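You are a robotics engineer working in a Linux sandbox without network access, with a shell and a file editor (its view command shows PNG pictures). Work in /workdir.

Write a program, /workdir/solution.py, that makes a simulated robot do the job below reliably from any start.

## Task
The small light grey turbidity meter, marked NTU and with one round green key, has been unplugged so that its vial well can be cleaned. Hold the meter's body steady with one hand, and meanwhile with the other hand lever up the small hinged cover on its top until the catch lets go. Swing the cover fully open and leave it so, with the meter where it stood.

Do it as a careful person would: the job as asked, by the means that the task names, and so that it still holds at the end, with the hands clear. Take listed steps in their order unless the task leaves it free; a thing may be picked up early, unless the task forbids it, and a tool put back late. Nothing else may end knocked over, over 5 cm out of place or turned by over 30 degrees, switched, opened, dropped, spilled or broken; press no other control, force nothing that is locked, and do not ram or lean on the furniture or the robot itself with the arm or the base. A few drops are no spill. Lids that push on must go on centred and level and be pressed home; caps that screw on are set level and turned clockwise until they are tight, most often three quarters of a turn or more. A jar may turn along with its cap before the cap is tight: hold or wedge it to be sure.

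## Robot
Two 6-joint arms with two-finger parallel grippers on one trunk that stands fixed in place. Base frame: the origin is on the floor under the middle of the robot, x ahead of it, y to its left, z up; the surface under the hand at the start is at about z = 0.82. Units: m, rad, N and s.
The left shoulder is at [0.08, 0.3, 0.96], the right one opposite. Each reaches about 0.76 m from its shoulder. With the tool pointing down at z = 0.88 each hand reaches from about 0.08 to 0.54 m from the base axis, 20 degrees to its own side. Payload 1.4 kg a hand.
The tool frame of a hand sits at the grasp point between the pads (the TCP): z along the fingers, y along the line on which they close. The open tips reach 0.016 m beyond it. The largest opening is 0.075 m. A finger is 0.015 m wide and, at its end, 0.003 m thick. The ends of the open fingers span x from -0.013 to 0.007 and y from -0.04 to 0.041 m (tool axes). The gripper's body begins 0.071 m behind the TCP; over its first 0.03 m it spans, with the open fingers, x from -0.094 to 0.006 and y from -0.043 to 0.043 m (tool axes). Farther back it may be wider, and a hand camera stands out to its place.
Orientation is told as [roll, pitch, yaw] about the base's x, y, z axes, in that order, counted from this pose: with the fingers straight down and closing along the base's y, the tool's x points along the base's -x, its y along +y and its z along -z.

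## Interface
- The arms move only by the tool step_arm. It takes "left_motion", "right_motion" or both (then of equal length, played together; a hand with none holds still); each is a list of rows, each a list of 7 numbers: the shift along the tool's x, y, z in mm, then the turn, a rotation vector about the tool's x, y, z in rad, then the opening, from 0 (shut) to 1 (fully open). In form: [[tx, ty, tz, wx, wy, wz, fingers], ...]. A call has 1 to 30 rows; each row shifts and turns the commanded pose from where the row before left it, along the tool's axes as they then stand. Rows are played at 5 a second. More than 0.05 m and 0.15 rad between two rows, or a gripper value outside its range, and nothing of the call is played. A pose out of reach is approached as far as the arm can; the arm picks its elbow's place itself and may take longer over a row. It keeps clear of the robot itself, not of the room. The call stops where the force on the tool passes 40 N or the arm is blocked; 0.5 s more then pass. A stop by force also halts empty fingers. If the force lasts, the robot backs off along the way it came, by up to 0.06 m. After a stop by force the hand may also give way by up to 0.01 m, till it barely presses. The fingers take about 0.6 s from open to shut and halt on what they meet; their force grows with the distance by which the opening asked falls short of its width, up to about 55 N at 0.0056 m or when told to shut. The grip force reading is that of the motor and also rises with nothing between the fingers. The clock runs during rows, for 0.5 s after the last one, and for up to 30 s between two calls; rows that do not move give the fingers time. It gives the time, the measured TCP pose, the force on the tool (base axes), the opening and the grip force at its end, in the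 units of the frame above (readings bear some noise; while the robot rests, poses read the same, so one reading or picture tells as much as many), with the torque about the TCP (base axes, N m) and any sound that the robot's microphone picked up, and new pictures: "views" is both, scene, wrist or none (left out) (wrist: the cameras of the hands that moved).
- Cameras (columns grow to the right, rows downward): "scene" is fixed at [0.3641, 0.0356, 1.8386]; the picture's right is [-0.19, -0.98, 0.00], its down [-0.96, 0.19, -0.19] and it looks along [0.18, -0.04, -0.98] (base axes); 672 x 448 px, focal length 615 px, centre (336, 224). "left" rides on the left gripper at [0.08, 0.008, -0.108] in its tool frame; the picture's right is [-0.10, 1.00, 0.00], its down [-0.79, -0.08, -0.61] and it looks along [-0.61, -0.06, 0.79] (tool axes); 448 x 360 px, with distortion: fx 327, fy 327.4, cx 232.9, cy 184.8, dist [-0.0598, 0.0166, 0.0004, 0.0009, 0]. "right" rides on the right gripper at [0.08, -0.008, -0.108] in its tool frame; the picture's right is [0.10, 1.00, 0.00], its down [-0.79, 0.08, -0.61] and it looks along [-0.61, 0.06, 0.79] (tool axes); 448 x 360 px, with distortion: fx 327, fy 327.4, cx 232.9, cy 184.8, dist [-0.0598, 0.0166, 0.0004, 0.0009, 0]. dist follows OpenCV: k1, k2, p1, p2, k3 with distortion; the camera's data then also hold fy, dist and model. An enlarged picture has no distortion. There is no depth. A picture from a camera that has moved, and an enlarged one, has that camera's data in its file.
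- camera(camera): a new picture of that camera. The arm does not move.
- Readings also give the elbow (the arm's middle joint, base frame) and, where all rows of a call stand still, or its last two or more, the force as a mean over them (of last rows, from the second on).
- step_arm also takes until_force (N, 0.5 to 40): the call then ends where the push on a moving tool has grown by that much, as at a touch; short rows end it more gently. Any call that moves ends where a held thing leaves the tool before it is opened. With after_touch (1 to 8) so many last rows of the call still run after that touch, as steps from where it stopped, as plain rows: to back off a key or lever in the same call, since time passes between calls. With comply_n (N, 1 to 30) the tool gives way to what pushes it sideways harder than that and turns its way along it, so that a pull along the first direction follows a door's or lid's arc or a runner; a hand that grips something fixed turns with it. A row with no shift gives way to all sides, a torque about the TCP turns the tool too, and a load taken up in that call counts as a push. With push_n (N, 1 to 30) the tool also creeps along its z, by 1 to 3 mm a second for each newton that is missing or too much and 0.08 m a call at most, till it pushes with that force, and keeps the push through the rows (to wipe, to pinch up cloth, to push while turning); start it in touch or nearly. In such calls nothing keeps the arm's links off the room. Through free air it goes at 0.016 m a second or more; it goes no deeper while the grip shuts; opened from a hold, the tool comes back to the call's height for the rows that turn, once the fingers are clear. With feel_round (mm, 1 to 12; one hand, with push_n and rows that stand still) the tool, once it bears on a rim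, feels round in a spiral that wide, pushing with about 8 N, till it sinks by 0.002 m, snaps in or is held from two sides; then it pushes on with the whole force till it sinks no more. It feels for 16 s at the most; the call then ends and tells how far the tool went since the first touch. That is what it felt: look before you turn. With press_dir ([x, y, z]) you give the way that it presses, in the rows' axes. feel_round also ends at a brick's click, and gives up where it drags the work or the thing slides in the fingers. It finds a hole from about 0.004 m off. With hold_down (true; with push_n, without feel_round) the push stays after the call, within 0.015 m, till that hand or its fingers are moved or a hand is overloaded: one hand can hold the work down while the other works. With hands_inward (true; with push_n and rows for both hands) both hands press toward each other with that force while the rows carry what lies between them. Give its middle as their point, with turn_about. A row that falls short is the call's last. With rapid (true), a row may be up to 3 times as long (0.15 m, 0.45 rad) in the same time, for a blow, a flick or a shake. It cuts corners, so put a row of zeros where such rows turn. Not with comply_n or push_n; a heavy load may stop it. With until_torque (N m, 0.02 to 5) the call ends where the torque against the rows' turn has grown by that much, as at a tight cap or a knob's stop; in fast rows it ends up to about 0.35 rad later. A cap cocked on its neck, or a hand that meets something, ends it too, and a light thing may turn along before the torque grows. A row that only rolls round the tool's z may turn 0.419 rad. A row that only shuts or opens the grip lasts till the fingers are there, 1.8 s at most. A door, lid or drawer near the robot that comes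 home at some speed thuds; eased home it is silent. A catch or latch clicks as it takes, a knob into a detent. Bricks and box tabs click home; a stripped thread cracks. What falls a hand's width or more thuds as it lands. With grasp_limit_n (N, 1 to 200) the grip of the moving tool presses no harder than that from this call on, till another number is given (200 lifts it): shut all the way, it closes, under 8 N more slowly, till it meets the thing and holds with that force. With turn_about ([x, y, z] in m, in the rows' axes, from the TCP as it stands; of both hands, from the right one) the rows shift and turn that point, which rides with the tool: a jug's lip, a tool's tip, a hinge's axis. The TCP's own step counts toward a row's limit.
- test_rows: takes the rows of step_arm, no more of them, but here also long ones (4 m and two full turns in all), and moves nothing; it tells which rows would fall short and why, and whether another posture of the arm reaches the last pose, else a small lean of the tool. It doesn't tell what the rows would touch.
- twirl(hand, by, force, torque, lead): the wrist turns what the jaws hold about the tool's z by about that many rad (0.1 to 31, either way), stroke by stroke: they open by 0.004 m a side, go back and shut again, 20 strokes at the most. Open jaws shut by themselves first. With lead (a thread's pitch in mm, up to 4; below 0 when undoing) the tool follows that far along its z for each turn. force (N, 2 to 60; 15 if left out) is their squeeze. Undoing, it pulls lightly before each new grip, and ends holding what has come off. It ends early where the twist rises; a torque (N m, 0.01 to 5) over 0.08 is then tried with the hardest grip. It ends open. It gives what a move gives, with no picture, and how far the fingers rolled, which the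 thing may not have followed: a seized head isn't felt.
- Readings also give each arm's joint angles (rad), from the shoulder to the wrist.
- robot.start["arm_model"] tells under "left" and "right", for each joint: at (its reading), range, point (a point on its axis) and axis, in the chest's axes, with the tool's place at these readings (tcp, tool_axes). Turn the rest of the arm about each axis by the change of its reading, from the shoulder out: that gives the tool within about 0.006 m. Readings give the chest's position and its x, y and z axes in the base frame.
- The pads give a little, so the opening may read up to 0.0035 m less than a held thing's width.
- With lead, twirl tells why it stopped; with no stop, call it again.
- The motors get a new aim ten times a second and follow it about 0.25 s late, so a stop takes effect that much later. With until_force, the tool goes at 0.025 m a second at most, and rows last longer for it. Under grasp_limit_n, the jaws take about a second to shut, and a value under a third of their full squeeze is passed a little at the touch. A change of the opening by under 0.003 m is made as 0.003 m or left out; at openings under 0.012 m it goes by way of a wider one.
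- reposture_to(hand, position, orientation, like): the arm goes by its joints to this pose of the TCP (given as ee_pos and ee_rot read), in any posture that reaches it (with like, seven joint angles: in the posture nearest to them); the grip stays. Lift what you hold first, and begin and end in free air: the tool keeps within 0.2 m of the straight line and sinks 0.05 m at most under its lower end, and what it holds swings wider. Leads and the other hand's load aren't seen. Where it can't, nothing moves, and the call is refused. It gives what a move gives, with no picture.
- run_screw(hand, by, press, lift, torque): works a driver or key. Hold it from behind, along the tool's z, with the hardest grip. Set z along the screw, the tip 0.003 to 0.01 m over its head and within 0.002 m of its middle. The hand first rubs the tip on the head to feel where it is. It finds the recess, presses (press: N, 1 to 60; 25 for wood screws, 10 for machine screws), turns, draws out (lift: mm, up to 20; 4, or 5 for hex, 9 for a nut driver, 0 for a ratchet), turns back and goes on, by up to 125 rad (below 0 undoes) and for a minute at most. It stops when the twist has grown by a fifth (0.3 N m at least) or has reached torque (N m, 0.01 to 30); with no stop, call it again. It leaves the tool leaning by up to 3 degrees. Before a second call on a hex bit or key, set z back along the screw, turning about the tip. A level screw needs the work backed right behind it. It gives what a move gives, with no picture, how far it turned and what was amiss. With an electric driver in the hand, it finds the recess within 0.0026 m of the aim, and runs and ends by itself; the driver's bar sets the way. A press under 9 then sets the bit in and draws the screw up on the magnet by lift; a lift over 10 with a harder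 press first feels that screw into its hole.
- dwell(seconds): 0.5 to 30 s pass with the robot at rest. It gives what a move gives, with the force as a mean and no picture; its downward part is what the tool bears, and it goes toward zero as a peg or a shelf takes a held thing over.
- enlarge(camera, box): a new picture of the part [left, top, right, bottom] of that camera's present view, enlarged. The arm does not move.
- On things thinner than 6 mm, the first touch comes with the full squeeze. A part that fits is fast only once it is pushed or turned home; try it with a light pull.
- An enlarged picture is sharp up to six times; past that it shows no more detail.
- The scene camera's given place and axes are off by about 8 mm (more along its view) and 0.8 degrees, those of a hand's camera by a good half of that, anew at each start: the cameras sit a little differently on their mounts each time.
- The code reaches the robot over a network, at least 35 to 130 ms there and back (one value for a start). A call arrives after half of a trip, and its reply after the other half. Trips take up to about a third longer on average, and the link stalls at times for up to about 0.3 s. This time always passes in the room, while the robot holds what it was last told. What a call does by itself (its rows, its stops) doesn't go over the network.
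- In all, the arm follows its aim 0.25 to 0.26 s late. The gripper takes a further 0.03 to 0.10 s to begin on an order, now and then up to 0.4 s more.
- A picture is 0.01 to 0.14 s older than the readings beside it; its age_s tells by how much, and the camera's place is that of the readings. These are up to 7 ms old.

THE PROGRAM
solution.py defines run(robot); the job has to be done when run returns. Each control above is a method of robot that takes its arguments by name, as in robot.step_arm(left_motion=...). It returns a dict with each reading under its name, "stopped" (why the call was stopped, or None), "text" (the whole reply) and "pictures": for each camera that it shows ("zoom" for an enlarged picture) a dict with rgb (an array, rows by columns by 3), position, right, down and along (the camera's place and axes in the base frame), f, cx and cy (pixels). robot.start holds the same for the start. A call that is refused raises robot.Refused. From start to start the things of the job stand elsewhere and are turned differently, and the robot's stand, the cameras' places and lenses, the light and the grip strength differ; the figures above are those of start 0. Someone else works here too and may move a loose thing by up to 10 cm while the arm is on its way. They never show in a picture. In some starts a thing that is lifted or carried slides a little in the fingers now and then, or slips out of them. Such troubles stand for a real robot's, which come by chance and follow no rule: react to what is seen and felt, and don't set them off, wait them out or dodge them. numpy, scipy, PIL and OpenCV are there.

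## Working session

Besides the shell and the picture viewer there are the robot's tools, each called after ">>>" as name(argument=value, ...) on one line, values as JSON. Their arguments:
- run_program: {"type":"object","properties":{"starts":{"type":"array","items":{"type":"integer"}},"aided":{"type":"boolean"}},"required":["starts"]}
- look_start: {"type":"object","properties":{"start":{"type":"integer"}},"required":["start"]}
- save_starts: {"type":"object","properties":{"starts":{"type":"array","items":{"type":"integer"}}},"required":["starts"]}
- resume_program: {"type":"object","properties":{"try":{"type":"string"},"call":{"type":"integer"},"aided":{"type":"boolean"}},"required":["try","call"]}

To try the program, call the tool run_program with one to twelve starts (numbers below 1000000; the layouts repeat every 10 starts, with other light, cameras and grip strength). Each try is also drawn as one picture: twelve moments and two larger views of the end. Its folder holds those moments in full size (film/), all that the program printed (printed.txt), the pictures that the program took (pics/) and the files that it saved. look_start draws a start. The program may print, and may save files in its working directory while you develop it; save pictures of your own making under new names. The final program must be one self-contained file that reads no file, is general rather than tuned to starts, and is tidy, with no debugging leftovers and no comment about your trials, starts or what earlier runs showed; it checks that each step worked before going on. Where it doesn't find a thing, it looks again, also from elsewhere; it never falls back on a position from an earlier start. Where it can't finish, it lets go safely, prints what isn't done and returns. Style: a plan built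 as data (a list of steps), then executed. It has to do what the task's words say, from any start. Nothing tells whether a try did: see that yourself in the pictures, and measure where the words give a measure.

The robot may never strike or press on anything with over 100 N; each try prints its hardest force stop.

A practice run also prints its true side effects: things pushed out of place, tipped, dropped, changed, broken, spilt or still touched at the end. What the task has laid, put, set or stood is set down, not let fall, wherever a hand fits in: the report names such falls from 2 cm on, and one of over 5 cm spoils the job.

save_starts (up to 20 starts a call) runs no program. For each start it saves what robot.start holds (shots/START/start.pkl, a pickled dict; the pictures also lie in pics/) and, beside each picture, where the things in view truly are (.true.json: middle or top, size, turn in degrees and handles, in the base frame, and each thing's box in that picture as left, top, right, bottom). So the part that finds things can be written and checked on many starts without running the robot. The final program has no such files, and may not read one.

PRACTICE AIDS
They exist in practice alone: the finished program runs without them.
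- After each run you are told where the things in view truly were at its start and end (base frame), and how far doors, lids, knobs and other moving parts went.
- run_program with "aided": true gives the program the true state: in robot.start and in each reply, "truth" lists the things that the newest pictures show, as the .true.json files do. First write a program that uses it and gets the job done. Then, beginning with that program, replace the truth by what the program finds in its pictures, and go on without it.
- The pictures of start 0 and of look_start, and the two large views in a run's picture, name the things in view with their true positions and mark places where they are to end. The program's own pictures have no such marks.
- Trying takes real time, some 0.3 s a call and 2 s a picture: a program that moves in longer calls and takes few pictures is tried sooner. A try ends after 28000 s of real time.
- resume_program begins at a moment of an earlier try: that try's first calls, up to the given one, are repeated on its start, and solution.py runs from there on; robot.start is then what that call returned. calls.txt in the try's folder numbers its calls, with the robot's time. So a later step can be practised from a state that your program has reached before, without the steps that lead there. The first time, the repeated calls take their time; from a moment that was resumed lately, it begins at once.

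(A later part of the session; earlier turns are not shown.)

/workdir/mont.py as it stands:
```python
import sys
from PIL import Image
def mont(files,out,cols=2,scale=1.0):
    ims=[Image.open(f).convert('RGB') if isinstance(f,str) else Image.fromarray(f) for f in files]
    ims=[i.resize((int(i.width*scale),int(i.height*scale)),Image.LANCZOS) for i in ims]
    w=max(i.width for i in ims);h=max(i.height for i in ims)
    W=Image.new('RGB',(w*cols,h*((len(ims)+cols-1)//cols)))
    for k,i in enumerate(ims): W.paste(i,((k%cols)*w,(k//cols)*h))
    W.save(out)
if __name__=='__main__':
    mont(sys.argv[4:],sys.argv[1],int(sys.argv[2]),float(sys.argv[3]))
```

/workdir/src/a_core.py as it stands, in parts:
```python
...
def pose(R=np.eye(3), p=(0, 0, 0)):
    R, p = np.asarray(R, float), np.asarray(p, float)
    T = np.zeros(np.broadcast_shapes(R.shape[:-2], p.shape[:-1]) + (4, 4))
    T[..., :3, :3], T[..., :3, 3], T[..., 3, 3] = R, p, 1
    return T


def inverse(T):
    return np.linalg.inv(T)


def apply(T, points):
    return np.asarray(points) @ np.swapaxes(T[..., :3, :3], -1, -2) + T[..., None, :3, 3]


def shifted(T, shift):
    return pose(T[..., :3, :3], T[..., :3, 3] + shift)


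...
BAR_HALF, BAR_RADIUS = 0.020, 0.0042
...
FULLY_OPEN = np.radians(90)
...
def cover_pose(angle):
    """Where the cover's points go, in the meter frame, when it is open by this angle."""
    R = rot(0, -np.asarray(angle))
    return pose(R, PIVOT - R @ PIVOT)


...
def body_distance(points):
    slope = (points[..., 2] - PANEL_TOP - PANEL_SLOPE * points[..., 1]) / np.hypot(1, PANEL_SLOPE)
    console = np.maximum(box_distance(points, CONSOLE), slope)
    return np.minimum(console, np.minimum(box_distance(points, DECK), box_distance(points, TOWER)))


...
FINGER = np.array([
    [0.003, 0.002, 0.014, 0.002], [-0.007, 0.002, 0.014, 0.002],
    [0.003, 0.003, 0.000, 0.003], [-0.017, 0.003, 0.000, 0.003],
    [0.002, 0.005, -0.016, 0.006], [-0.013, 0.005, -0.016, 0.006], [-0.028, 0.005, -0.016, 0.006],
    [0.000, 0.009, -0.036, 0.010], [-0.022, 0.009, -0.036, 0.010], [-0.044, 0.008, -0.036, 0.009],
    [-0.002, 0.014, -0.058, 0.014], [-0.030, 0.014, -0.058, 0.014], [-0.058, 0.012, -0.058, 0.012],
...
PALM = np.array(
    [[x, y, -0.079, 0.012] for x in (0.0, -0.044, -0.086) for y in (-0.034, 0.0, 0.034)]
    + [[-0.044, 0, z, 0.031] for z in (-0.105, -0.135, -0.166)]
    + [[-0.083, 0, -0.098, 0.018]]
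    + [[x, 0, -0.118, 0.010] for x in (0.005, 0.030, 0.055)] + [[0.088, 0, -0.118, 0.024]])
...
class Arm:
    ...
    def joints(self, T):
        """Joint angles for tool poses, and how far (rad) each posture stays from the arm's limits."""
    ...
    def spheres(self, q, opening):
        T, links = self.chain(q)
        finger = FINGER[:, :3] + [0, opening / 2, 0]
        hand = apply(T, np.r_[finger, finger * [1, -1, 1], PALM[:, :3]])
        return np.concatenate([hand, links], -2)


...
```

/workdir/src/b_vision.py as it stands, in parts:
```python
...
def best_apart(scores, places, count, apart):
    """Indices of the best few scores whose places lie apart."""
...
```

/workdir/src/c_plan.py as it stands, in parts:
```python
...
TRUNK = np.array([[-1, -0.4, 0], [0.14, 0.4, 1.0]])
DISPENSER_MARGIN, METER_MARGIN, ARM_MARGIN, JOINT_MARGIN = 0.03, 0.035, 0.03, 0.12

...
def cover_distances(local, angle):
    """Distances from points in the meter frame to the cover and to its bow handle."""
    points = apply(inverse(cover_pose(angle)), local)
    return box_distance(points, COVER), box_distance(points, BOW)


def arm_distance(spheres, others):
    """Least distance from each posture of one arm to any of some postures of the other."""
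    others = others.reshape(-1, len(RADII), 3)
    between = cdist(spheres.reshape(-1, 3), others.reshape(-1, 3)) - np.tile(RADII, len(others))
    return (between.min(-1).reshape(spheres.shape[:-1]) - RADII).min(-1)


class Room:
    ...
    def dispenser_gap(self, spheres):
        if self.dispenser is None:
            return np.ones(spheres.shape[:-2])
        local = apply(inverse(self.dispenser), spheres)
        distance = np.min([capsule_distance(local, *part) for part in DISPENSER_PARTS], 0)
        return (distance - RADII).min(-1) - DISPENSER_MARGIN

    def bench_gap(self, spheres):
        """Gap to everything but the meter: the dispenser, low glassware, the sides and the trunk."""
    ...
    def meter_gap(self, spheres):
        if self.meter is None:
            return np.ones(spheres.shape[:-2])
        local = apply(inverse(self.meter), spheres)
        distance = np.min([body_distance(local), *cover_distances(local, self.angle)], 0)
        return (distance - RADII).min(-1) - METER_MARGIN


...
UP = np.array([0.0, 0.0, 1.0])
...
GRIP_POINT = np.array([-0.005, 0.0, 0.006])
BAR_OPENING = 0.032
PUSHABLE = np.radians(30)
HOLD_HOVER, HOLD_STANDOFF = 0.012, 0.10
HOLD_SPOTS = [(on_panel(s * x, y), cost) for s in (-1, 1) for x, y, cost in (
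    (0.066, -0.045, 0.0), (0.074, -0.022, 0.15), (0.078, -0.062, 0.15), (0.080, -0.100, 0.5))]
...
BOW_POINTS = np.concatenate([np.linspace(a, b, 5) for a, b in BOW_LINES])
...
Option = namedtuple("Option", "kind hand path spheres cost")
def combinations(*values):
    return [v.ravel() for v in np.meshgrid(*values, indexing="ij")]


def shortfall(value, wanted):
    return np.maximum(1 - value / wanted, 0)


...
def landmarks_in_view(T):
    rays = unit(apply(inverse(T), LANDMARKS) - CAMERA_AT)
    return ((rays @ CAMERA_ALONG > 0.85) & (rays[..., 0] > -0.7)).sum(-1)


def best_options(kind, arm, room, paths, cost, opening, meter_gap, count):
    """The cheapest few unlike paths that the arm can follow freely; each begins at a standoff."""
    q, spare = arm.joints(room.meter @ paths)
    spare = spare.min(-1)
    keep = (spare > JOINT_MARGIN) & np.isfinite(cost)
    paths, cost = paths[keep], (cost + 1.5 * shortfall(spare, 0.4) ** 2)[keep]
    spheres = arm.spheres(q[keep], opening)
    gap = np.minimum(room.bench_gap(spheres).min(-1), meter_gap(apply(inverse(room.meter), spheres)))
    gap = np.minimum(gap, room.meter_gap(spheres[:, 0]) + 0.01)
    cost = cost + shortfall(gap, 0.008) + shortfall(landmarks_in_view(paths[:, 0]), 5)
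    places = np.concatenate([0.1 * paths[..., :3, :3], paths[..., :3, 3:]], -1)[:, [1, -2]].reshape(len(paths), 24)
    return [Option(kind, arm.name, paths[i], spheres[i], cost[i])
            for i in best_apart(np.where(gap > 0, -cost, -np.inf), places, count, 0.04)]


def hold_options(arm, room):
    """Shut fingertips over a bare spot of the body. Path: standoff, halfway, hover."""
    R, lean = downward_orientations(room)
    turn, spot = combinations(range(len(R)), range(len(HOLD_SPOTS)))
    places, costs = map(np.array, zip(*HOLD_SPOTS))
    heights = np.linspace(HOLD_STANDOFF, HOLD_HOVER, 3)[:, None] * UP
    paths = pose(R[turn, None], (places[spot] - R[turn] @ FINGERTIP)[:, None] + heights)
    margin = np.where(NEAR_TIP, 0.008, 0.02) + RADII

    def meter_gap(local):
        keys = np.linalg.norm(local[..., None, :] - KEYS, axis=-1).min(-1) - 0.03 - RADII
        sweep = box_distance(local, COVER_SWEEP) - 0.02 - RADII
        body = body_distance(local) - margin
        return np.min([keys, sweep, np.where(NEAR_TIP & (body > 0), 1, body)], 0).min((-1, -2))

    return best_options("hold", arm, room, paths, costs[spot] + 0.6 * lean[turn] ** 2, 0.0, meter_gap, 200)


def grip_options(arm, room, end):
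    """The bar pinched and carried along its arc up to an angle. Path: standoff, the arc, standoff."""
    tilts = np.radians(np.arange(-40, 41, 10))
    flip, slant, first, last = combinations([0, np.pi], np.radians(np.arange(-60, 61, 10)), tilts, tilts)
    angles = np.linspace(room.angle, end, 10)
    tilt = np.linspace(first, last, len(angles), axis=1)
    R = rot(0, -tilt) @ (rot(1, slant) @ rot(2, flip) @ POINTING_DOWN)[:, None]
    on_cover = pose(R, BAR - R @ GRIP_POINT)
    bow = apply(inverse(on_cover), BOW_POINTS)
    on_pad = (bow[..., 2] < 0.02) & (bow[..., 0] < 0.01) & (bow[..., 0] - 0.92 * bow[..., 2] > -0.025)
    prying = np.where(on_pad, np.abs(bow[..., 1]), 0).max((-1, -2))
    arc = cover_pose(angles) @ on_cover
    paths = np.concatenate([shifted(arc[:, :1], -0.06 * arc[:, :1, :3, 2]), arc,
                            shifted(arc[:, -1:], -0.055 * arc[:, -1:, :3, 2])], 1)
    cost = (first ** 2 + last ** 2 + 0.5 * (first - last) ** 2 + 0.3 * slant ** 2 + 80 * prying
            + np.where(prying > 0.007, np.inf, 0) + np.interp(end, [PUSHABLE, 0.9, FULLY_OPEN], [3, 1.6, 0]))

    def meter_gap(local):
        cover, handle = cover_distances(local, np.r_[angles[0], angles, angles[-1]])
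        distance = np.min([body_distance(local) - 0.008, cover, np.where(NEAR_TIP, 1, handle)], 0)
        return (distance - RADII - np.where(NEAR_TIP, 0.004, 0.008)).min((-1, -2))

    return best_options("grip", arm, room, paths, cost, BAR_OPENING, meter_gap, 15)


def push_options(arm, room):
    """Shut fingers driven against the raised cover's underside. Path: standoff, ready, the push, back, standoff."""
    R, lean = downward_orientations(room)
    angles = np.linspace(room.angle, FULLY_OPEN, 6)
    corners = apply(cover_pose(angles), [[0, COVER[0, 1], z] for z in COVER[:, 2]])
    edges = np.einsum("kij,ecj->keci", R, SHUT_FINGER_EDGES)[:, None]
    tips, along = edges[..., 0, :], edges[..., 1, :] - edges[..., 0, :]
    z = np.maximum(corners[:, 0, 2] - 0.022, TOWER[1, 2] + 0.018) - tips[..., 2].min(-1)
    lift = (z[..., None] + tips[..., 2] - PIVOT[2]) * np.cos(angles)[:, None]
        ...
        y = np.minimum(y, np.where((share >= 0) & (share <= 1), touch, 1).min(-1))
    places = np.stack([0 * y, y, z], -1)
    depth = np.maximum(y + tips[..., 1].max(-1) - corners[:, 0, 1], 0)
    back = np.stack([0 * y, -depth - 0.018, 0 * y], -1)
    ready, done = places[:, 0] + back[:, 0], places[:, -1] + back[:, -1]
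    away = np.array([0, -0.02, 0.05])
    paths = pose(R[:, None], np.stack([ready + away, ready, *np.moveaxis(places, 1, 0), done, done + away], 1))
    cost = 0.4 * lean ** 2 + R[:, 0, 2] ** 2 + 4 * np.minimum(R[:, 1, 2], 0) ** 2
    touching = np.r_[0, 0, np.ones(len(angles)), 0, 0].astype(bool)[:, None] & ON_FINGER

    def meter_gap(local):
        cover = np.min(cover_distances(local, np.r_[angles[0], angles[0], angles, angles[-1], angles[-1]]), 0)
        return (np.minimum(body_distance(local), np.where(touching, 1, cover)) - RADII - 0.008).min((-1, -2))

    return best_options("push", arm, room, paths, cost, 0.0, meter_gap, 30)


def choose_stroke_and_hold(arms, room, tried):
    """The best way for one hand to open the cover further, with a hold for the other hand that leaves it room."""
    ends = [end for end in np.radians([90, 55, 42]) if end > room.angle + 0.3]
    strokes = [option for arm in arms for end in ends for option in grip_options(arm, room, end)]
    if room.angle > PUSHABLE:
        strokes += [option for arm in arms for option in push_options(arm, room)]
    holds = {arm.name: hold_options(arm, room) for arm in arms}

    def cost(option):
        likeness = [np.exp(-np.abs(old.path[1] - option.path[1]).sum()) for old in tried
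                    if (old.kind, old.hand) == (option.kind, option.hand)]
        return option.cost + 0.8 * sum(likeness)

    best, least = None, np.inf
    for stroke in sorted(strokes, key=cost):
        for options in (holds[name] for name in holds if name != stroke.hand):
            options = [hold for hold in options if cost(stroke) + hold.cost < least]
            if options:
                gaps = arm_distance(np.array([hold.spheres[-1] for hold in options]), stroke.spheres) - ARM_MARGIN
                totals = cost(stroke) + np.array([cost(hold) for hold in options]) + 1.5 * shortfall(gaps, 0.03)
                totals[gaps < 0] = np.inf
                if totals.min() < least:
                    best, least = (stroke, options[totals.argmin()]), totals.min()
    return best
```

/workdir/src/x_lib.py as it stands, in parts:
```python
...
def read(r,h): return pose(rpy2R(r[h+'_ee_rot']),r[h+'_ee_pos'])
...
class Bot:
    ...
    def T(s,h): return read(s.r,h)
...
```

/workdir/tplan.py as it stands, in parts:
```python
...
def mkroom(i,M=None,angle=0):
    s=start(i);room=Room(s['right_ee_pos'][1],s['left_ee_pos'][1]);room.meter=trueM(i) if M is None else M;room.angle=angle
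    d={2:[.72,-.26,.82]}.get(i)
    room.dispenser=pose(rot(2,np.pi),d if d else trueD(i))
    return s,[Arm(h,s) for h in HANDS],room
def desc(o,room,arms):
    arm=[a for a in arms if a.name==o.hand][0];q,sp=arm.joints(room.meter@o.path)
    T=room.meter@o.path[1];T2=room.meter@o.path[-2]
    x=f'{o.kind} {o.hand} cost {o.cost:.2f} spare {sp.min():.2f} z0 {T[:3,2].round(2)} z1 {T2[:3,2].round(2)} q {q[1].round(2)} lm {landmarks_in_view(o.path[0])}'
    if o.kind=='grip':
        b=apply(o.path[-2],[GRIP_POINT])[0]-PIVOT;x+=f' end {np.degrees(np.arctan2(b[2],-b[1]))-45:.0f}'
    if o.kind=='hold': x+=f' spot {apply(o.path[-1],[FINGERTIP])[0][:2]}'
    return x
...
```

```bash
cd /workdir && python3 - <<'E'
s=open('/workdir/src/a_core.py').read()
s=s.replace('''        finger = FINGER[:, :3] + [0, opening / 2, 0]
        hand = apply(T, np.r_[finger, finger * [1, -1, 1], PALM[:, :3]])
        return np.concatenate([hand, links], -2)''','''        finger = FINGER[:, :3] + np.asarray(opening)[..., None, None] * [0, 0.5, 0]
        return np.concatenate([apply(T, finger), apply(T, finger * [1, -1, 1]), apply(T, PALM[:, :3]), links], -2)''')
open('/workdir/src/a_core.py','w').write(s)
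s=open('/workdir/src/c_plan.py').read()
s=s.replace('''    tilts = np.radians(np.arange(-40, 41, 10))
    flip, slant, first, last = combinations([0, np.pi], np.radians(np.arange(-60, 61, 10)), tilts, tilts)
''','''    flip, slant, first, last = map(np.radians, combinations(
        [0, 180], range(-60, 61, 10), range(-50, 41, 10), range(-90, 41, 10)))
''')
s=s.replace('''    cost = (first ** 2 + last ** 2 + 0.5 * (first - last) ** 2 + 0.3 * slant ** 2 + 80 * prying
            + np.where(prying > 0.007, np.inf, 0) + np.interp(end, [PUSHABLE, 0.9, FULLY_OPEN], [3, 1.6, 0]))
''','''    cost = (first ** 2 + last ** 2 + 0.5 * (first - last) ** 2 + 0.3 * slant ** 2 + 150 * prying
            + np.where(prying > 0.007, np.inf, 0) + np.interp(end, [PUSHABLE, 0.9, FULLY_OPEN], [2.6, 1.6, 0]))
    openings = np.r_[[APPROACH_OPENING] * 2, [2 * BAR_RADIUS] * (len(angles) - 2), [RELEASE_OPENING] * 2]
''')
s=s.replace('paths, cost, BAR_OPENING, meter_gap','paths, cost, openings, meter_gap')
s=s.replace('BAR_OPENING = 0.032','APPROACH_OPENING, RELEASE_OPENING = 0.030, 0.024').replace('PUSHABLE = np.radians(30)','PUSHABLE = np.radians(28)').replace('[90, 55, 42]','[90, 50, 38]')
open('/workdir/src/c_plan.py','w').write(s)
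E
cat > /tmp/t.py <<'E'
from tplan import *
import dev
def bo(kind, arm, room, paths, cost, opening, meter_gap, count):
    import inspect
    L=inspect.currentframe().f_back.f_locals
    q, spare = arm.joints(room.meter @ paths);spare=spare.min(-1)
    for k in range(len(HOLD_SPOTS)):
        keep=(spare>JOINT_MARGIN)&(L['spot']==k)
        if not keep.any(): continue
        sph=arm.spheres(q[keep],opening)
        g0=room.dispenser_gap(sph).min(-1);g1=room.bench_gap(sph).min(-1);g2=meter_gap(apply(inverse(room.meter),sph));g3=room.meter_gap(sph[:,0])+.01
        ok=(g1>0)&(g2>0)&(g3>0)
        print('   ',arm.name,HOLD_SPOTS[k][0],'ik',keep.sum(),'disp',(g0>0).sum(),g0.max().round(3),'bench',(g1>0).sum(),'meter',(g2>0).sum(),'stand',(g3>0).sum(),'all',ok.sum())
    return []
old=dev.best_options;dev.best_options=bo
for i in (8,9,5):
    s,arms,room=mkroom(i);print(i)
    for a in arms: hold_options(a,room)
dev.best_options=old
for i in range(10):
    s,arms,room=mkroom(i);t=time.time()
    r=choose_stroke_and_hold(arms,room,[])
    print(i,f'{time.time()-t:.1f}s', 'NONE' if r is None else f'armgap {arm_distance(r[1].spheres[-1],r[0].spheres):.3f}')
    if r:
        for o in r: print('    ',desc(o,room,arms))
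E
python3 /tmp/t.py
```

```text
8
    left [-0.066 -0.045  0.067] ik 68 disp 68 0.202 bench 67 meter 0 stand 54 all 0
    left [-0.074 -0.022  0.075] ik 62 disp 62 0.182 bench 62 meter 0 stand 58 all 0
    left [-0.078 -0.062  0.061] ik 52 disp 52 0.208 bench 50 meter 0 stand 38 all 0
    left [-0.08  -0.1    0.048] ik 38 disp 38 0.219 bench 31 meter 0 stand 26 all 0
    left [ 0.066 -0.045  0.067] ik 267 disp 267 0.276 bench 170 meter 65 stand 265 all 36
    left [ 0.074 -0.022  0.075] ik 293 disp 293 0.264 bench 202 meter 93 stand 293 all 55
    left [ 0.078 -0.062  0.061] ik 282 disp 282 0.297 bench 143 meter 82 stand 277 all 32
    left [ 0.08  -0.1    0.048] ik 268 disp 268 0.329 bench 65 meter 75 stand 255 all 9
    left [-0.079  0.045  0.045] ik 102 disp 99 0.122 bench 78 meter 0 stand 12 all 0
    left [-0.079  0.09   0.045] ik 115 disp 105 0.083 bench 74 meter 0 stand 71 all 0
    left [0.079 0.045 0.045] ik 397 disp 397 0.222 bench 239 meter 94 stand 397 all 51
    left [0.079 0.09  0.045] ik 415 disp 415 0.196 bench 237 meter 143 stand 415 all 75
    right [ 0.074 -0.022  0.075] ik 6 disp 6 0.129 bench 6 meter 0 stand 6 all 0
    right [-0.079  0.045  0.045] ik 29 disp 10 0.025 bench 5 meter 0 stand 24 all 0
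    right [-0.079  0.09   0.045] ik 79 disp 15 0.05 bench 1 meter 1 stand 76 all 0
    right [0.079 0.045 0.045] ik 95 disp 95 0.183 bench 24 meter 7 stand 93 all 1
    right [0.079 0.09  0.045] ik 161 disp 160 0.193 bench 53 meter 31 stand 161 all 8
9
    left [-0.066 -0.045  0.067] ik 162 disp 162 0.222 bench 132 meter 135 stand 162 all 111
    left [-0.074 -0.022  0.075] ik 121 disp 121 0.213 bench 106 meter 92 stand 121 all 79
    left [-0.078 -0.062  0.061] ik 191 disp 191 0.243 bench 152 meter 165 stand 191 all 133
    left [-0.08  -0.1    0.048] ik 266 disp 266 0.27 bench 140 meter 202 stand 266 all 107
    left [ 0.066 -0.045  0.067] ik 232 disp 232 0.139 bench 189 meter 215 stand 232 all 181
    left [ 0.074 -0.022  0.075] ik 186 disp 186 0.115 bench 160 meter 171 stand 186 all 151
    left [ 0.078 -0.062  0.061] ik 280 disp 280 0.149 bench 219 meter 255 stand 280 all 211
    left [ 0.08  -0.1    0.048] ik 375 disp 375 0.183 bench 204 meter 329 stand 375 all 188
    left [-0.079  0.045  0.045] ik 48 disp 48 0.173 bench 36 meter 0 stand 33 all 0
    left [-0.079  0.09   0.045] ik 8 disp 8 0.114 bench 6 meter 0 stand 1 all 0
    left [0.079 0.045 0.045] ik 105 disp 100 0.056 bench 61 meter 0 stand 99 all 0
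    left [0.079 0.09  0.045] ik 44 disp 36 0.024 bench 19 meter 0 stand 35 all 0
    right [-0.066 -0.045  0.067] ik 19 disp 19 0.134 bench 18 meter 1 stand 18 all 1
    right [-0.074 -0.022  0.075] ik 9 disp 9 0.098 bench 9 meter 0 stand 7 all 0
    right [-0.078 -0.062  0.061] ik 14 disp 14 0.131 bench 12 meter 1 stand 12 all 1
    right [-0.08  -0.1    0.048] ik 22 disp 22 0.163 bench 11 meter 0 stand 21 all 0
    right [ 0.066 -0.045  0.067] ik 202 disp 172 0.137 bench 125 meter 117 stand 202 all 97
    right [ 0.074 -0.022  0.075] ik 198 disp 143 0.113 bench 108 meter 119 stand 198 all 95
    right [ 0.078 -0.062  0.061] ik 239 disp 214 0.147 bench 137 meter 143 stand 239 all 108
    right [ 0.08  -0.1    0.048] ik 269 disp 268 0.181 bench 110 meter 161 stand 269 all 79
    right [-0.079  0.045  0.045] ik 3 disp 3 0.051 bench 3 meter 0 stand 0 all 0
    right [0.079 0.045 0.045] ik 191 disp 53 0.054 bench 17 meter 43 stand 191 all 0
    right [0.079 0.09  0.045] ik 151 disp 11 0.021 bench 3 meter 71 stand 151 all 0
5
    left [-0.066 -0.045  0.067] ik 282 disp 282 0.19 bench 261 meter 115 stand 274 all 100
    left [-0.074 -0.022  0.075] ik 229 disp 229 0.167 bench 218 meter 73 stand 225 all 65
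    left [-0.078 -0.062  0.061] ik 284 disp 284 0.207 bench 255 meter 137 stand 272 all 117
    left [-0.08  -0.1    0.048] ik 329 disp 329 0.245 bench 242 meter 170 stand 316 all 119
    left [ 0.066 -0.045  0.067] ik 457 disp 457 0.222 bench 397 meter 323 stand 457 all 297
    left [ 0.074 -0.022  0.075] ik 432 disp 432 0.205 bench 380 meter 303 stand 432 all 283
    left [ 0.078 -0.062  0.061] ik 517 disp 517 0.243 bench 422 meter 382 stand 517 all 342
    left [ 0.08  -0.1    0.048] ik 547 disp 547 0.278 bench 353 meter 449 stand 547 all 330
    left [-0.079  0.045  0.045] ik 193 disp 193 0.1 bench 180 meter 0 stand 89 all 0
    left [-0.079  0.09   0.045] ik 143 disp 129 0.054 bench 118 meter 0 stand 60 all 0
    left [0.079 0.045 0.045] ik 404 disp 404 0.144 bench 275 meter 58 stand 398 all 31
    left [0.079 0.09  0.045] ik 340 disp 340 0.1 bench 224 meter 90 stand 327 all 49
    right [-0.066 -0.045  0.067] ik 67 disp 67 0.152 bench 66 meter 0 stand 50 all 0
    right [-0.074 -0.022  0.075] ik 65 disp 57 0.128 bench 57 meter 0 stand 60 all 0
    right [-0.078 -0.062  0.061] ik 51 disp 51 0.139 bench 50 meter 0 stand 30 all 0
    right [-0.08  -0.1    0.048] ik 30 disp 30 0.146 bench 28 meter 0 stand 20 all 0
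    right [ 0.066 -0.045  0.067] ik 236 disp 236 0.216 bench 190 meter 33 stand 235 all 32
    right [ 0.074 -0.022  0.075] ik 272 disp 272 0.205 bench 225 meter 61 stand 272 all 57
    right [ 0.078 -0.062  0.061] ik 235 disp 235 0.236 bench 171 meter 41 stand 232 all 36
    right [ 0.08  -0.1    0.048] ik 204 disp 204 0.269 bench 97 meter 31 stand 196 all 21
    right [-0.079  0.045  0.045] ik 124 disp 60 0.084 bench 49 meter 0 stand 37 all 0
    right [-0.079  0.09   0.045] ik 151 disp 34 0.052 bench 28 meter 0 stand 109 all 0
    right [0.079 0.045 0.045] ik 381 disp 326 0.143 bench 201 meter 81 stand 381 all 33
    right [0.079 0.09  0.045] ik 421 disp 277 0.099 bench 158 meter 143 stand 421 all 54
0 2.7s armgap 0.065
     grip left cost 1.72 spare 0.33 z0 [ 0.59 -0.37 -0.72] z1 [ 0.52 -0.76 -0.38] q [0.42 0.86 0.82 0.7  1.47 0.41] lm 6 end 90
     hold right cost 0.29 spare 0.52 z0 [ 0.32  0.56 -0.77] z1 [ 0.32  0.56 -0.77] q [0.31 0.65 1.2  0.74 1.12 0.44] lm 11 spot [-0.066 -0.045]
1 2.3s armgap 0.062
     grip left cost 5.60 spare 0.24 z0 [ 0.3  -0.63 -0.72] z1 [ 0.44 -0.62 -0.65] q [ 0.46  0.84  0.83  0.83  1.12 -1.04] lm 6 end 38
     hold right cost 0.29 spare 0.87 z0 [ 0.62  0.17 -0.77] z1 [ 0.62  0.17 -0.77] q [0.44 0.28 1.77 0.4  1.69 1.18] lm 5 spot [ 0.066 -0.045]
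2 3.0s armgap 0.061
     grip right cost 4.60 spare 0.35 z0 [ 0.27  0.75 -0.6 ] z1 [ 0.19  0.75 -0.63] q [ 0.44  0.48  1.49  0.41  0.98 -0.98] lm 5 end 38
     hold left cost 0.07 spare 0.41 z0 [ 0.24 -0.24 -0.94] z1 [ 0.24 -0.24 -0.94] q [0.42 0.41 1.46 0.94 1.45 1.06] lm 7 spot [-0.066 -0.045]
3 3.6s armgap 0.064
     grip left cost 1.20 spare 0.48 z0 [ 0.52  0.06 -0.85] z1 [ 0.75 -0.5  -0.43] q [0.51 0.46 1.35 0.87 1.88 0.88] lm 7 end 90
     hold right cost 0.29 spare 0.80 z0 [ 0.32  0.56 -0.77] z1 [ 0.32  0.56 -0.77] q [0.44 0.44 1.54 0.56 1.19 0.55] lm 10 spot [-0.066 -0.045]
4 3.4s armgap 0.061
     grip right cost 1.99 spare 0.57 z0 [ 0.62  0.32 -0.72] z1 [ 0.77  0.55 -0.32] q [0.73 0.75 1.06 0.58 1.75 1.37] lm 7 end 90
     hold left cost 0.16 spare 0.47 z0 [ 0.35 -0.35 -0.87] z1 [ 0.35 -0.35 -0.87] q [-0.01  0.48  1.39  0.89  1.21  0.32] lm 8 spot [ 0.066 -0.045]
5 3.3s armgap 0.066
     grip right cost 2.55 spare 0.52 z0 [ 0.63  0.11 -0.77] z1 [ 0.57  0.47 -0.68] q [0.71 0.71 1.01 0.79 1.9  0.42] lm 6 end 38
     hold left cost 0.32 spare 0.35 z0 [ 0.32 -0.56 -0.77] z1 [ 0.32 -0.56 -0.77] q [0.12 0.75 1.06 0.87 1.03 0.6 ] lm 5 spot [-0.066 -0.045]
6 2.5s armgap 0.073
     grip left cost 4.99 spare 0.29 z0 [ 0.47 -0.22 -0.85] z1 [ 0.5  -0.23 -0.84] q [0.32 0.61 1.23 0.76 1.51 1.76] lm 8 end 38
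     hold right cost 0.44 spare 0.80 z0 [ 0.62  0.17 -0.77] z1 [ 0.62  0.17 -0.77] q [ 0.87  0.45  1.62  0.47  1.95 -1.26] lm 10 spot [ 0.078 -0.062]
7 2.7s armgap 0.060
     grip left cost 0.88 spare 0.30 z0 [ 0.21 -0.42 -0.88] z1 [ 0.75 -0.57 -0.32] q [0.3  0.72 1.02 1.04 1.23 1.59] lm 10 end 90
     hold right cost 1.06 spare 0.61 z0 [ 0.25  0.43 -0.87] z1 [ 0.25  0.43 -0.87] q [0.46 0.57 1.37 0.75 1.29 0.87] lm 9 spot [-0.079  0.09 ]
8 2.0s NONE
9 1.4s NONE
```

```bash
cd /workdir && python3 - <<'E'
s=open('/workdir/src/c_plan.py').read()
a=s.index('def best_options');b=s.index('def hold_options')
s=s[:a]+'''def best_options(kind, arm, room, paths, cost, opening, meter_gap, count):
    """The cheapest few unlike paths that the arm can follow freely; each begins at a standoff."""
    q, spare = arm.joints(room.meter @ paths)
    spare = spare.min(-1)
    keep = (spare > JOINT_MARGIN) & np.isfinite(cost)
    paths, cost = paths[keep], (cost + 2 * shortfall(spare, 0.4) ** 2)[keep]
    spheres = arm.spheres(q[keep], opening)
    wide = np.minimum(room.bench_gap(spheres).min(-1), room.meter_gap(spheres[:, 0])) + 0.012
    close = meter_gap(apply(inverse(room.meter), spheres))
    cost = (cost + 2 * shortfall(wide, 0.025) ** 2 + shortfall(close, 0.008) ** 2
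            + shortfall(landmarks_in_view(paths[:, 0]), 5))
    places = np.concatenate([0.1 * paths[..., :3, :3], paths[..., :3, 3:]], -1)[:, [1, -2]].reshape(len(paths), 24)
    return [Option(kind, arm.name, paths[i], spheres[i], cost[i])
            for i in best_apart(np.where((wide > 0) & (close > 0), -cost, -np.inf), places, count, 0.04)]


'''+s[b:]
a=s.index('def grip_options');b=s.index('def push_options')
s=s[:a]+'''def grip_options(arm, room, end):
    """The bar pinched and carried along its arc up to an angle. Path: standoff, ready, the arc, back, standoff."""
    flip, slant, first, slip = combinations([0, np.pi], np.radians(np.arange(-70, 71, 10)),
                                            np.radians(np.arange(-65, 66, 5)), np.linspace(0, 1.4, 8))
    angles = np.linspace(room.angle, end, 8)
    tilt = first[:, None] - slip[:, None] * (angles - angles[0])
    R = rot(0, -tilt) @ (rot(1, slant) @ rot(2, flip) @ POINTING_DOWN)[:, None]
    on_cover = pose(R, BAR - R @ GRIP_POINT)
    bow = apply(inverse(on_cover), BOW_POINTS)
    on_pad = (bow[..., 2] < 0.021) & (bow[..., 0] < 0.012) & (bow[..., 0] - 0.92 * bow[..., 2] > -0.027)
    prying = np.where(on_pad, np.abs(bow[..., 1]), 0).max((-1, -2))
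    arc = cover_pose(angles) @ on_cover
    ready, back = (shifted(T, -0.03 * T[..., :3, 2]) for T in (arc[:, :1], arc[:, -1:]))
    standoffs = [shifted(T, 0.03 * UP - 0.01 * T[..., :3, 2]) for T in (ready, back)]
    paths = np.concatenate([standoffs[0], ready, arc, back, standoffs[1]], 1)
    cost = (0.7 * (tilt[:, 0] ** 2 + tilt[:, -1] ** 2) + 0.3 * (tilt[:, 0] - tilt[:, -1]) ** 2 + 0.3 * slant ** 2
            + 150 * prying + np.interp(end, [PUSHABLE, 0.9, FULLY_OPEN], [3.0, 1.8, 0]))
    openings = np.r_[[APPROACH_OPENING] * 3, [2 * BAR_RADIUS] * (len(angles) - 2), [RELEASE_OPENING] * 3]

    def meter_gap(local):
        cover, handle = cover_distances(local, np.pad(angles, 2, "edge"))
        distance = np.min([body_distance(local) - 0.008, cover, np.where(NEAR_TIP, 1, handle)], 0)
        return (distance - RADII - np.where(NEAR_TIP, 0.002, 0.006)).min((-1, -2))

    return best_options("grip", arm, room, paths, np.where(prying < 0.009, cost, np.inf), openings, meter_gap, 15)


'''+s[b:]
s=s.replace('[90, 50, 38]','[90, 48, 35]').replace('PUSHABLE = np.radians(28)','PUSHABLE = np.radians(27)')
s=s.replace('np.r_[angles[0], angles[0], angles, angles[-1], angles[-1]]','np.pad(angles, 2, "edge")').replace('np.r_[0, 0, np.ones(len(angles)), 0, 0].astype(bool)[:, None]','np.pad(np.ones(len(angles), bool), 2)[:, None]')
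s=s.replace('ARM_MARGIN, JOINT_MARGIN = 0.03, 0.035, 0.03, 0.12','ARM_MARGIN, JOINT_MARGIN = 0.03, 0.035, 0.03, 0.1')
open('/workdir/src/c_plan.py','w').write(s)
s=open('/workdir/tplan.py').read()
s=s.replace('''b=apply(o.path[-2],[GRIP_POINT])[0]-PIVOT;x+=f' end {np.degrees(np.arctan2(b[2],-b[1]))-45:.0f}\'''','''b=apply(o.path[-3],[GRIP_POINT])[0]-PIVOT;e=np.degrees(np.arctan2(b[2],-b[1]))-45;ph=lambda T:np.degrees(np.arctan2(-T[1,2],-T[2,2]))
        x+=f' end {e:.0f} psi {np.degrees(np.arcsin(-T[0,2]*0-o.path[2][0,2])):.0f} d0 {ph(o.path[2])-np.degrees(room.angle):.0f} d1 {ph(o.path[-3])-e:.0f}\'''').replace('(0,48)','(0,35)')
open('/workdir/tplan.py','w').write(s)
E
python3 tplan.py | sed 's/z1 \[[^]]*\]//'
```

```text
0 0 3.0s armgap 0.071
     grip left cost 1.44 spare 0.38 z0 [ 0.58 -0.43 -0.69]  q [0.38 0.71 1.01 0.63 1.39 0.45] lm 5 end 90 psi -40 d0 25 d1 -29
     hold right cost 0.29 spare 0.52 z0 [ 0.32  0.56 -0.77]  q [0.31 0.65 1.2  0.74 1.12 0.44] lm 11 spot [-0.066 -0.045]
0 35 2.4s armgap 0.081
     grip left cost 1.15 spare 0.31 z0 [ 0.56 -0.54 -0.63]  q [0.24 0.66 1.09 0.58 1.17 0.47] lm 4 end 90 psi -40 d0 0 d1 -22
     hold right cost 0.16 spare 0.42 z0 [ 0.5  -0.   -0.87]  q [0.5  0.63 1.14 0.9  1.81 1.14] lm 8 spot [-0.066 -0.045]
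1 0 2.8s armgap 0.062
     grip left cost 5.39 spare 0.22 z0 [ 0.36 -0.62 -0.69]  q [ 0.44  0.66  1.08  0.69  1.15 -1.08] lm 5 end 35 psi -40 d0 -25 d1 -67
     hold right cost 0.31 spare 0.54 z0 [ 0.48  0.13 -0.87]  q [0.41 0.29 1.72 0.61 1.64 1.52] lm 6 spot [ 0.078 -0.062]
1 35 2.9s armgap 0.066
     push right cost 0.43 spare 0.38 z0 [ 0.66  0.38 -0.64]  q [0.5  0.55 1.52 0.2  1.55 0.68] lm 6
     hold left cost 0.29 spare 0.50 z0 [ 0.17 -0.62 -0.77]  q [0.27 0.64 1.24 0.86 0.98 0.48] lm 11 spot [-0.066 -0.045]
2 0 3.4s armgap 0.067
     grip right cost 4.49 spare 0.39 z0 [ 0.24  0.63 -0.74]  q [ 0.46  0.53  1.22  0.8   1.1  -1.  ] lm 5 end 35 psi 40 d0 -15 d1 -57
     hold left cost 0.16 spare 0.42 z0 [ 0.13 -0.48 -0.87]  q [0.35 0.49 1.39 0.94 1.15 0.5 ] lm 10 spot [-0.066 -0.045]
2 35 3.8s armgap 0.062
     push left cost 0.37 spare 0.40 z0 [ 0.45 -0.45 -0.77]  q [0.51 0.48 1.54 0.44 1.4  0.84] lm 6
     hold right cost 0.16 spare 0.60 z0 [ 0.25  0.43 -0.87]  q [0.37 0.33 1.62 0.76 1.25 0.78] lm 11 spot [ 0.066 -0.045]
3 0 4.7s armgap 0.068
     grip left cost 0.57 spare 0.45 z0 [ 0.55 -0.01 -0.84]  q [0.51 0.33 1.44 0.84 1.83 0.91] lm 7 end 90 psi -30 d0 15 d1 -21
     hold right cost 0.29 spare 0.59 z0 [ 0.17  0.62 -0.77]  q [0.41 0.57 1.32 0.77 1.04 0.28] lm 10 spot [-0.066 -0.045]
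3 35 2.8s armgap 0.072
     grip left cost 0.43 spare 0.45 z0 [ 0.6  -0.14 -0.78]  q [0.37 0.08 1.73 0.67 1.66 0.86] lm 5 end 90 psi -30 d0 -10 d1 -21
     hold right cost 0.16 spare 0.54 z0 [ 0.48  0.13 -0.87]  q [0.63 0.5  1.33 0.82 1.75 0.67] lm 8 spot [-0.066 -0.045]
4 0 4.7s armgap 0.065
     grip right cost 1.46 spare 0.32 z0 [ 0.69  0.14 -0.71]  q [0.82 0.73 0.98 0.75 1.99 1.42] lm 7 end 90 psi 30 d0 35 d1 -19
     hold left cost 0.16 spare 0.46 z0 [ 0.35 -0.35 -0.87]  q [0.02 0.47 1.38 0.9  1.22 0.01] lm 8 spot [ 0.066 -0.045]
4 35 3.0s armgap 0.065
     grip right cost 0.30 spare 0.43 z0 [ 0.69  0.14 -0.71]  q [ 0.96  0.61  1.21  0.7   2.07 -1.61] lm 12 end 90 psi 30 d0 0 d1 -11
     hold left cost 0.16 spare 0.47 z0 [ 0.35 -0.35 -0.87]  q [-0.01  0.48  1.39  0.89  1.21  0.32] lm 8 spot [ 0.066 -0.045]
5 0 3.9s armgap 0.066
     grip right cost 2.79 spare 0.37 z0 [ 0.63  0.11 -0.77]  q [0.73 0.64 1.04 0.85 1.91 0.44] lm 5 end 48 psi 40 d0 -0 d1 -29
     hold left cost 0.33 spare 0.35 z0 [ 0.32 -0.56 -0.77]  q [0.12 0.75 1.06 0.87 1.03 0.6 ] lm 5 spot [-0.066 -0.045]
5 35 2.8s armgap 0.060
     push left cost 0.31 spare 0.55 z0 [ 0.2  -0.74 -0.64]  q [ 0.32  0.52  1.47  0.57  0.88 -0.77] lm 5
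     hold right cost 0.78 spare 0.68 z0 [ 0.74  0.2  -0.64]  q [ 1.12  0.64  1.42  0.41  2.19 -1.11] lm 6 spot [ 0.078 -0.062]
6 0 3.0s armgap 0.064
     grip left cost 4.66 spare 0.31 z0 [ 0.54 -0.23 -0.81]  q [0.32 0.46 1.41 0.65 1.52 1.75] lm 6 end 35 psi -10 d0 -35 d1 -70
     hold right cost 0.44 spare 0.80 z0 [ 0.62  0.17 -0.77]  q [ 0.87  0.45  1.62  0.47  1.95 -1.26] lm 10 spot [ 0.078 -0.062]
6 35 3.3s armgap 0.061
     push left cost 0.40 spare 0.66 z0 [ 0.66 -0.38 -0.64]  q [0.34 0.42 1.72 0.15 1.43 0.58] lm 6
     hold right cost 0.30 spare 0.45 z0 [ 0.17  0.62 -0.77]  q [0.44 0.71 1.14 0.8  1.06 0.66] lm 11 spot [ 0.066 -0.045]
7 0 5.9s armgap 0.067
     grip left cost 0.71 spare 0.35 z0 [ 0.21 -0.58 -0.78]  q [0.21 0.64 1.16 0.94 1.02 1.5 ] lm 11 end 90 psi 30 d0 25 d1 -11
     hold right cost 1.07 spare 0.61 z0 [ 0.25  0.43 -0.87]  q [0.46 0.57 1.37 0.75 1.29 0.87] lm 9 spot [-0.079  0.09 ]
7 35 3.3s armgap 0.062
     grip left cost 0.30 spare 0.38 z0 [ 0.5  -0.32 -0.81]  q [0.36 0.21 1.65 0.66 1.45 1.64] lm 10 end 90 psi 10 d0 0 d1 -22
     hold right cost 1.13 spare 0.47 z0 [ 0.13  0.48 -0.87]  q [0.42 0.67 1.23 0.89 1.17 0.93] lm 8 spot [-0.079  0.09 ]
8 0 3.9s armgap 0.065
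     grip right cost 2.46 spare 0.27 z0 [ 0.76  0.23 -0.61]  q [0.69 0.83 0.93 0.51 1.88 1.36] lm 7 end 90 psi 30 d0 45 d1 -27
     hold left cost 0.29 spare 0.59 z0 [ 0.56 -0.32 -0.77]  q [ 0.06  0.59  1.27  0.64  1.28 -0.02] lm 7 spot [ 0.066 -0.045]
8 35 2.4s armgap 0.062
     grip right cost 0.57 spare 0.36 z0 [ 0.73  0.18 -0.66]  q [0.67 0.7  1.   0.64 1.89 1.33] lm 5 end 90 psi 30 d0 5 d1 -17
     hold left cost 0.29 spare 0.65 z0 [ 0.56 -0.32 -0.77]  q [-0.    0.59  1.32  0.61  1.24  0.63] lm 7 spot [ 0.066 -0.045]
9 0 2.2s armgap 0.063
     grip left cost 6.25 spare 0.27 z0 [ 0.68 -0.36 -0.63]  q [0.38 0.71 1.15 0.39 1.48 1.36] lm 5 end 35 psi 10 d0 -50 d1 -92
     hold right cost 1.14 spare 0.86 z0 [ 0.66  0.38 -0.64]  q [ 0.82  0.45  1.77  0.07  1.8  -1.2 ] lm 6 spot [ 0.08 -0.1 ]
9 35 1.7s armgap 0.060
     push right cost 1.00 spare 0.50 z0 [ 0.84  0.22 -0.5 ]  q [0.55 0.76 1.34 0.01 1.82 1.19] lm 5
     hold left cost 0.46 spare 0.42 z0 [ 0.54 -0.54 -0.64]  q [ 0.19  0.74  1.11  0.51  1.13 -0.06] lm 5 spot [-0.066 -0.045]
```

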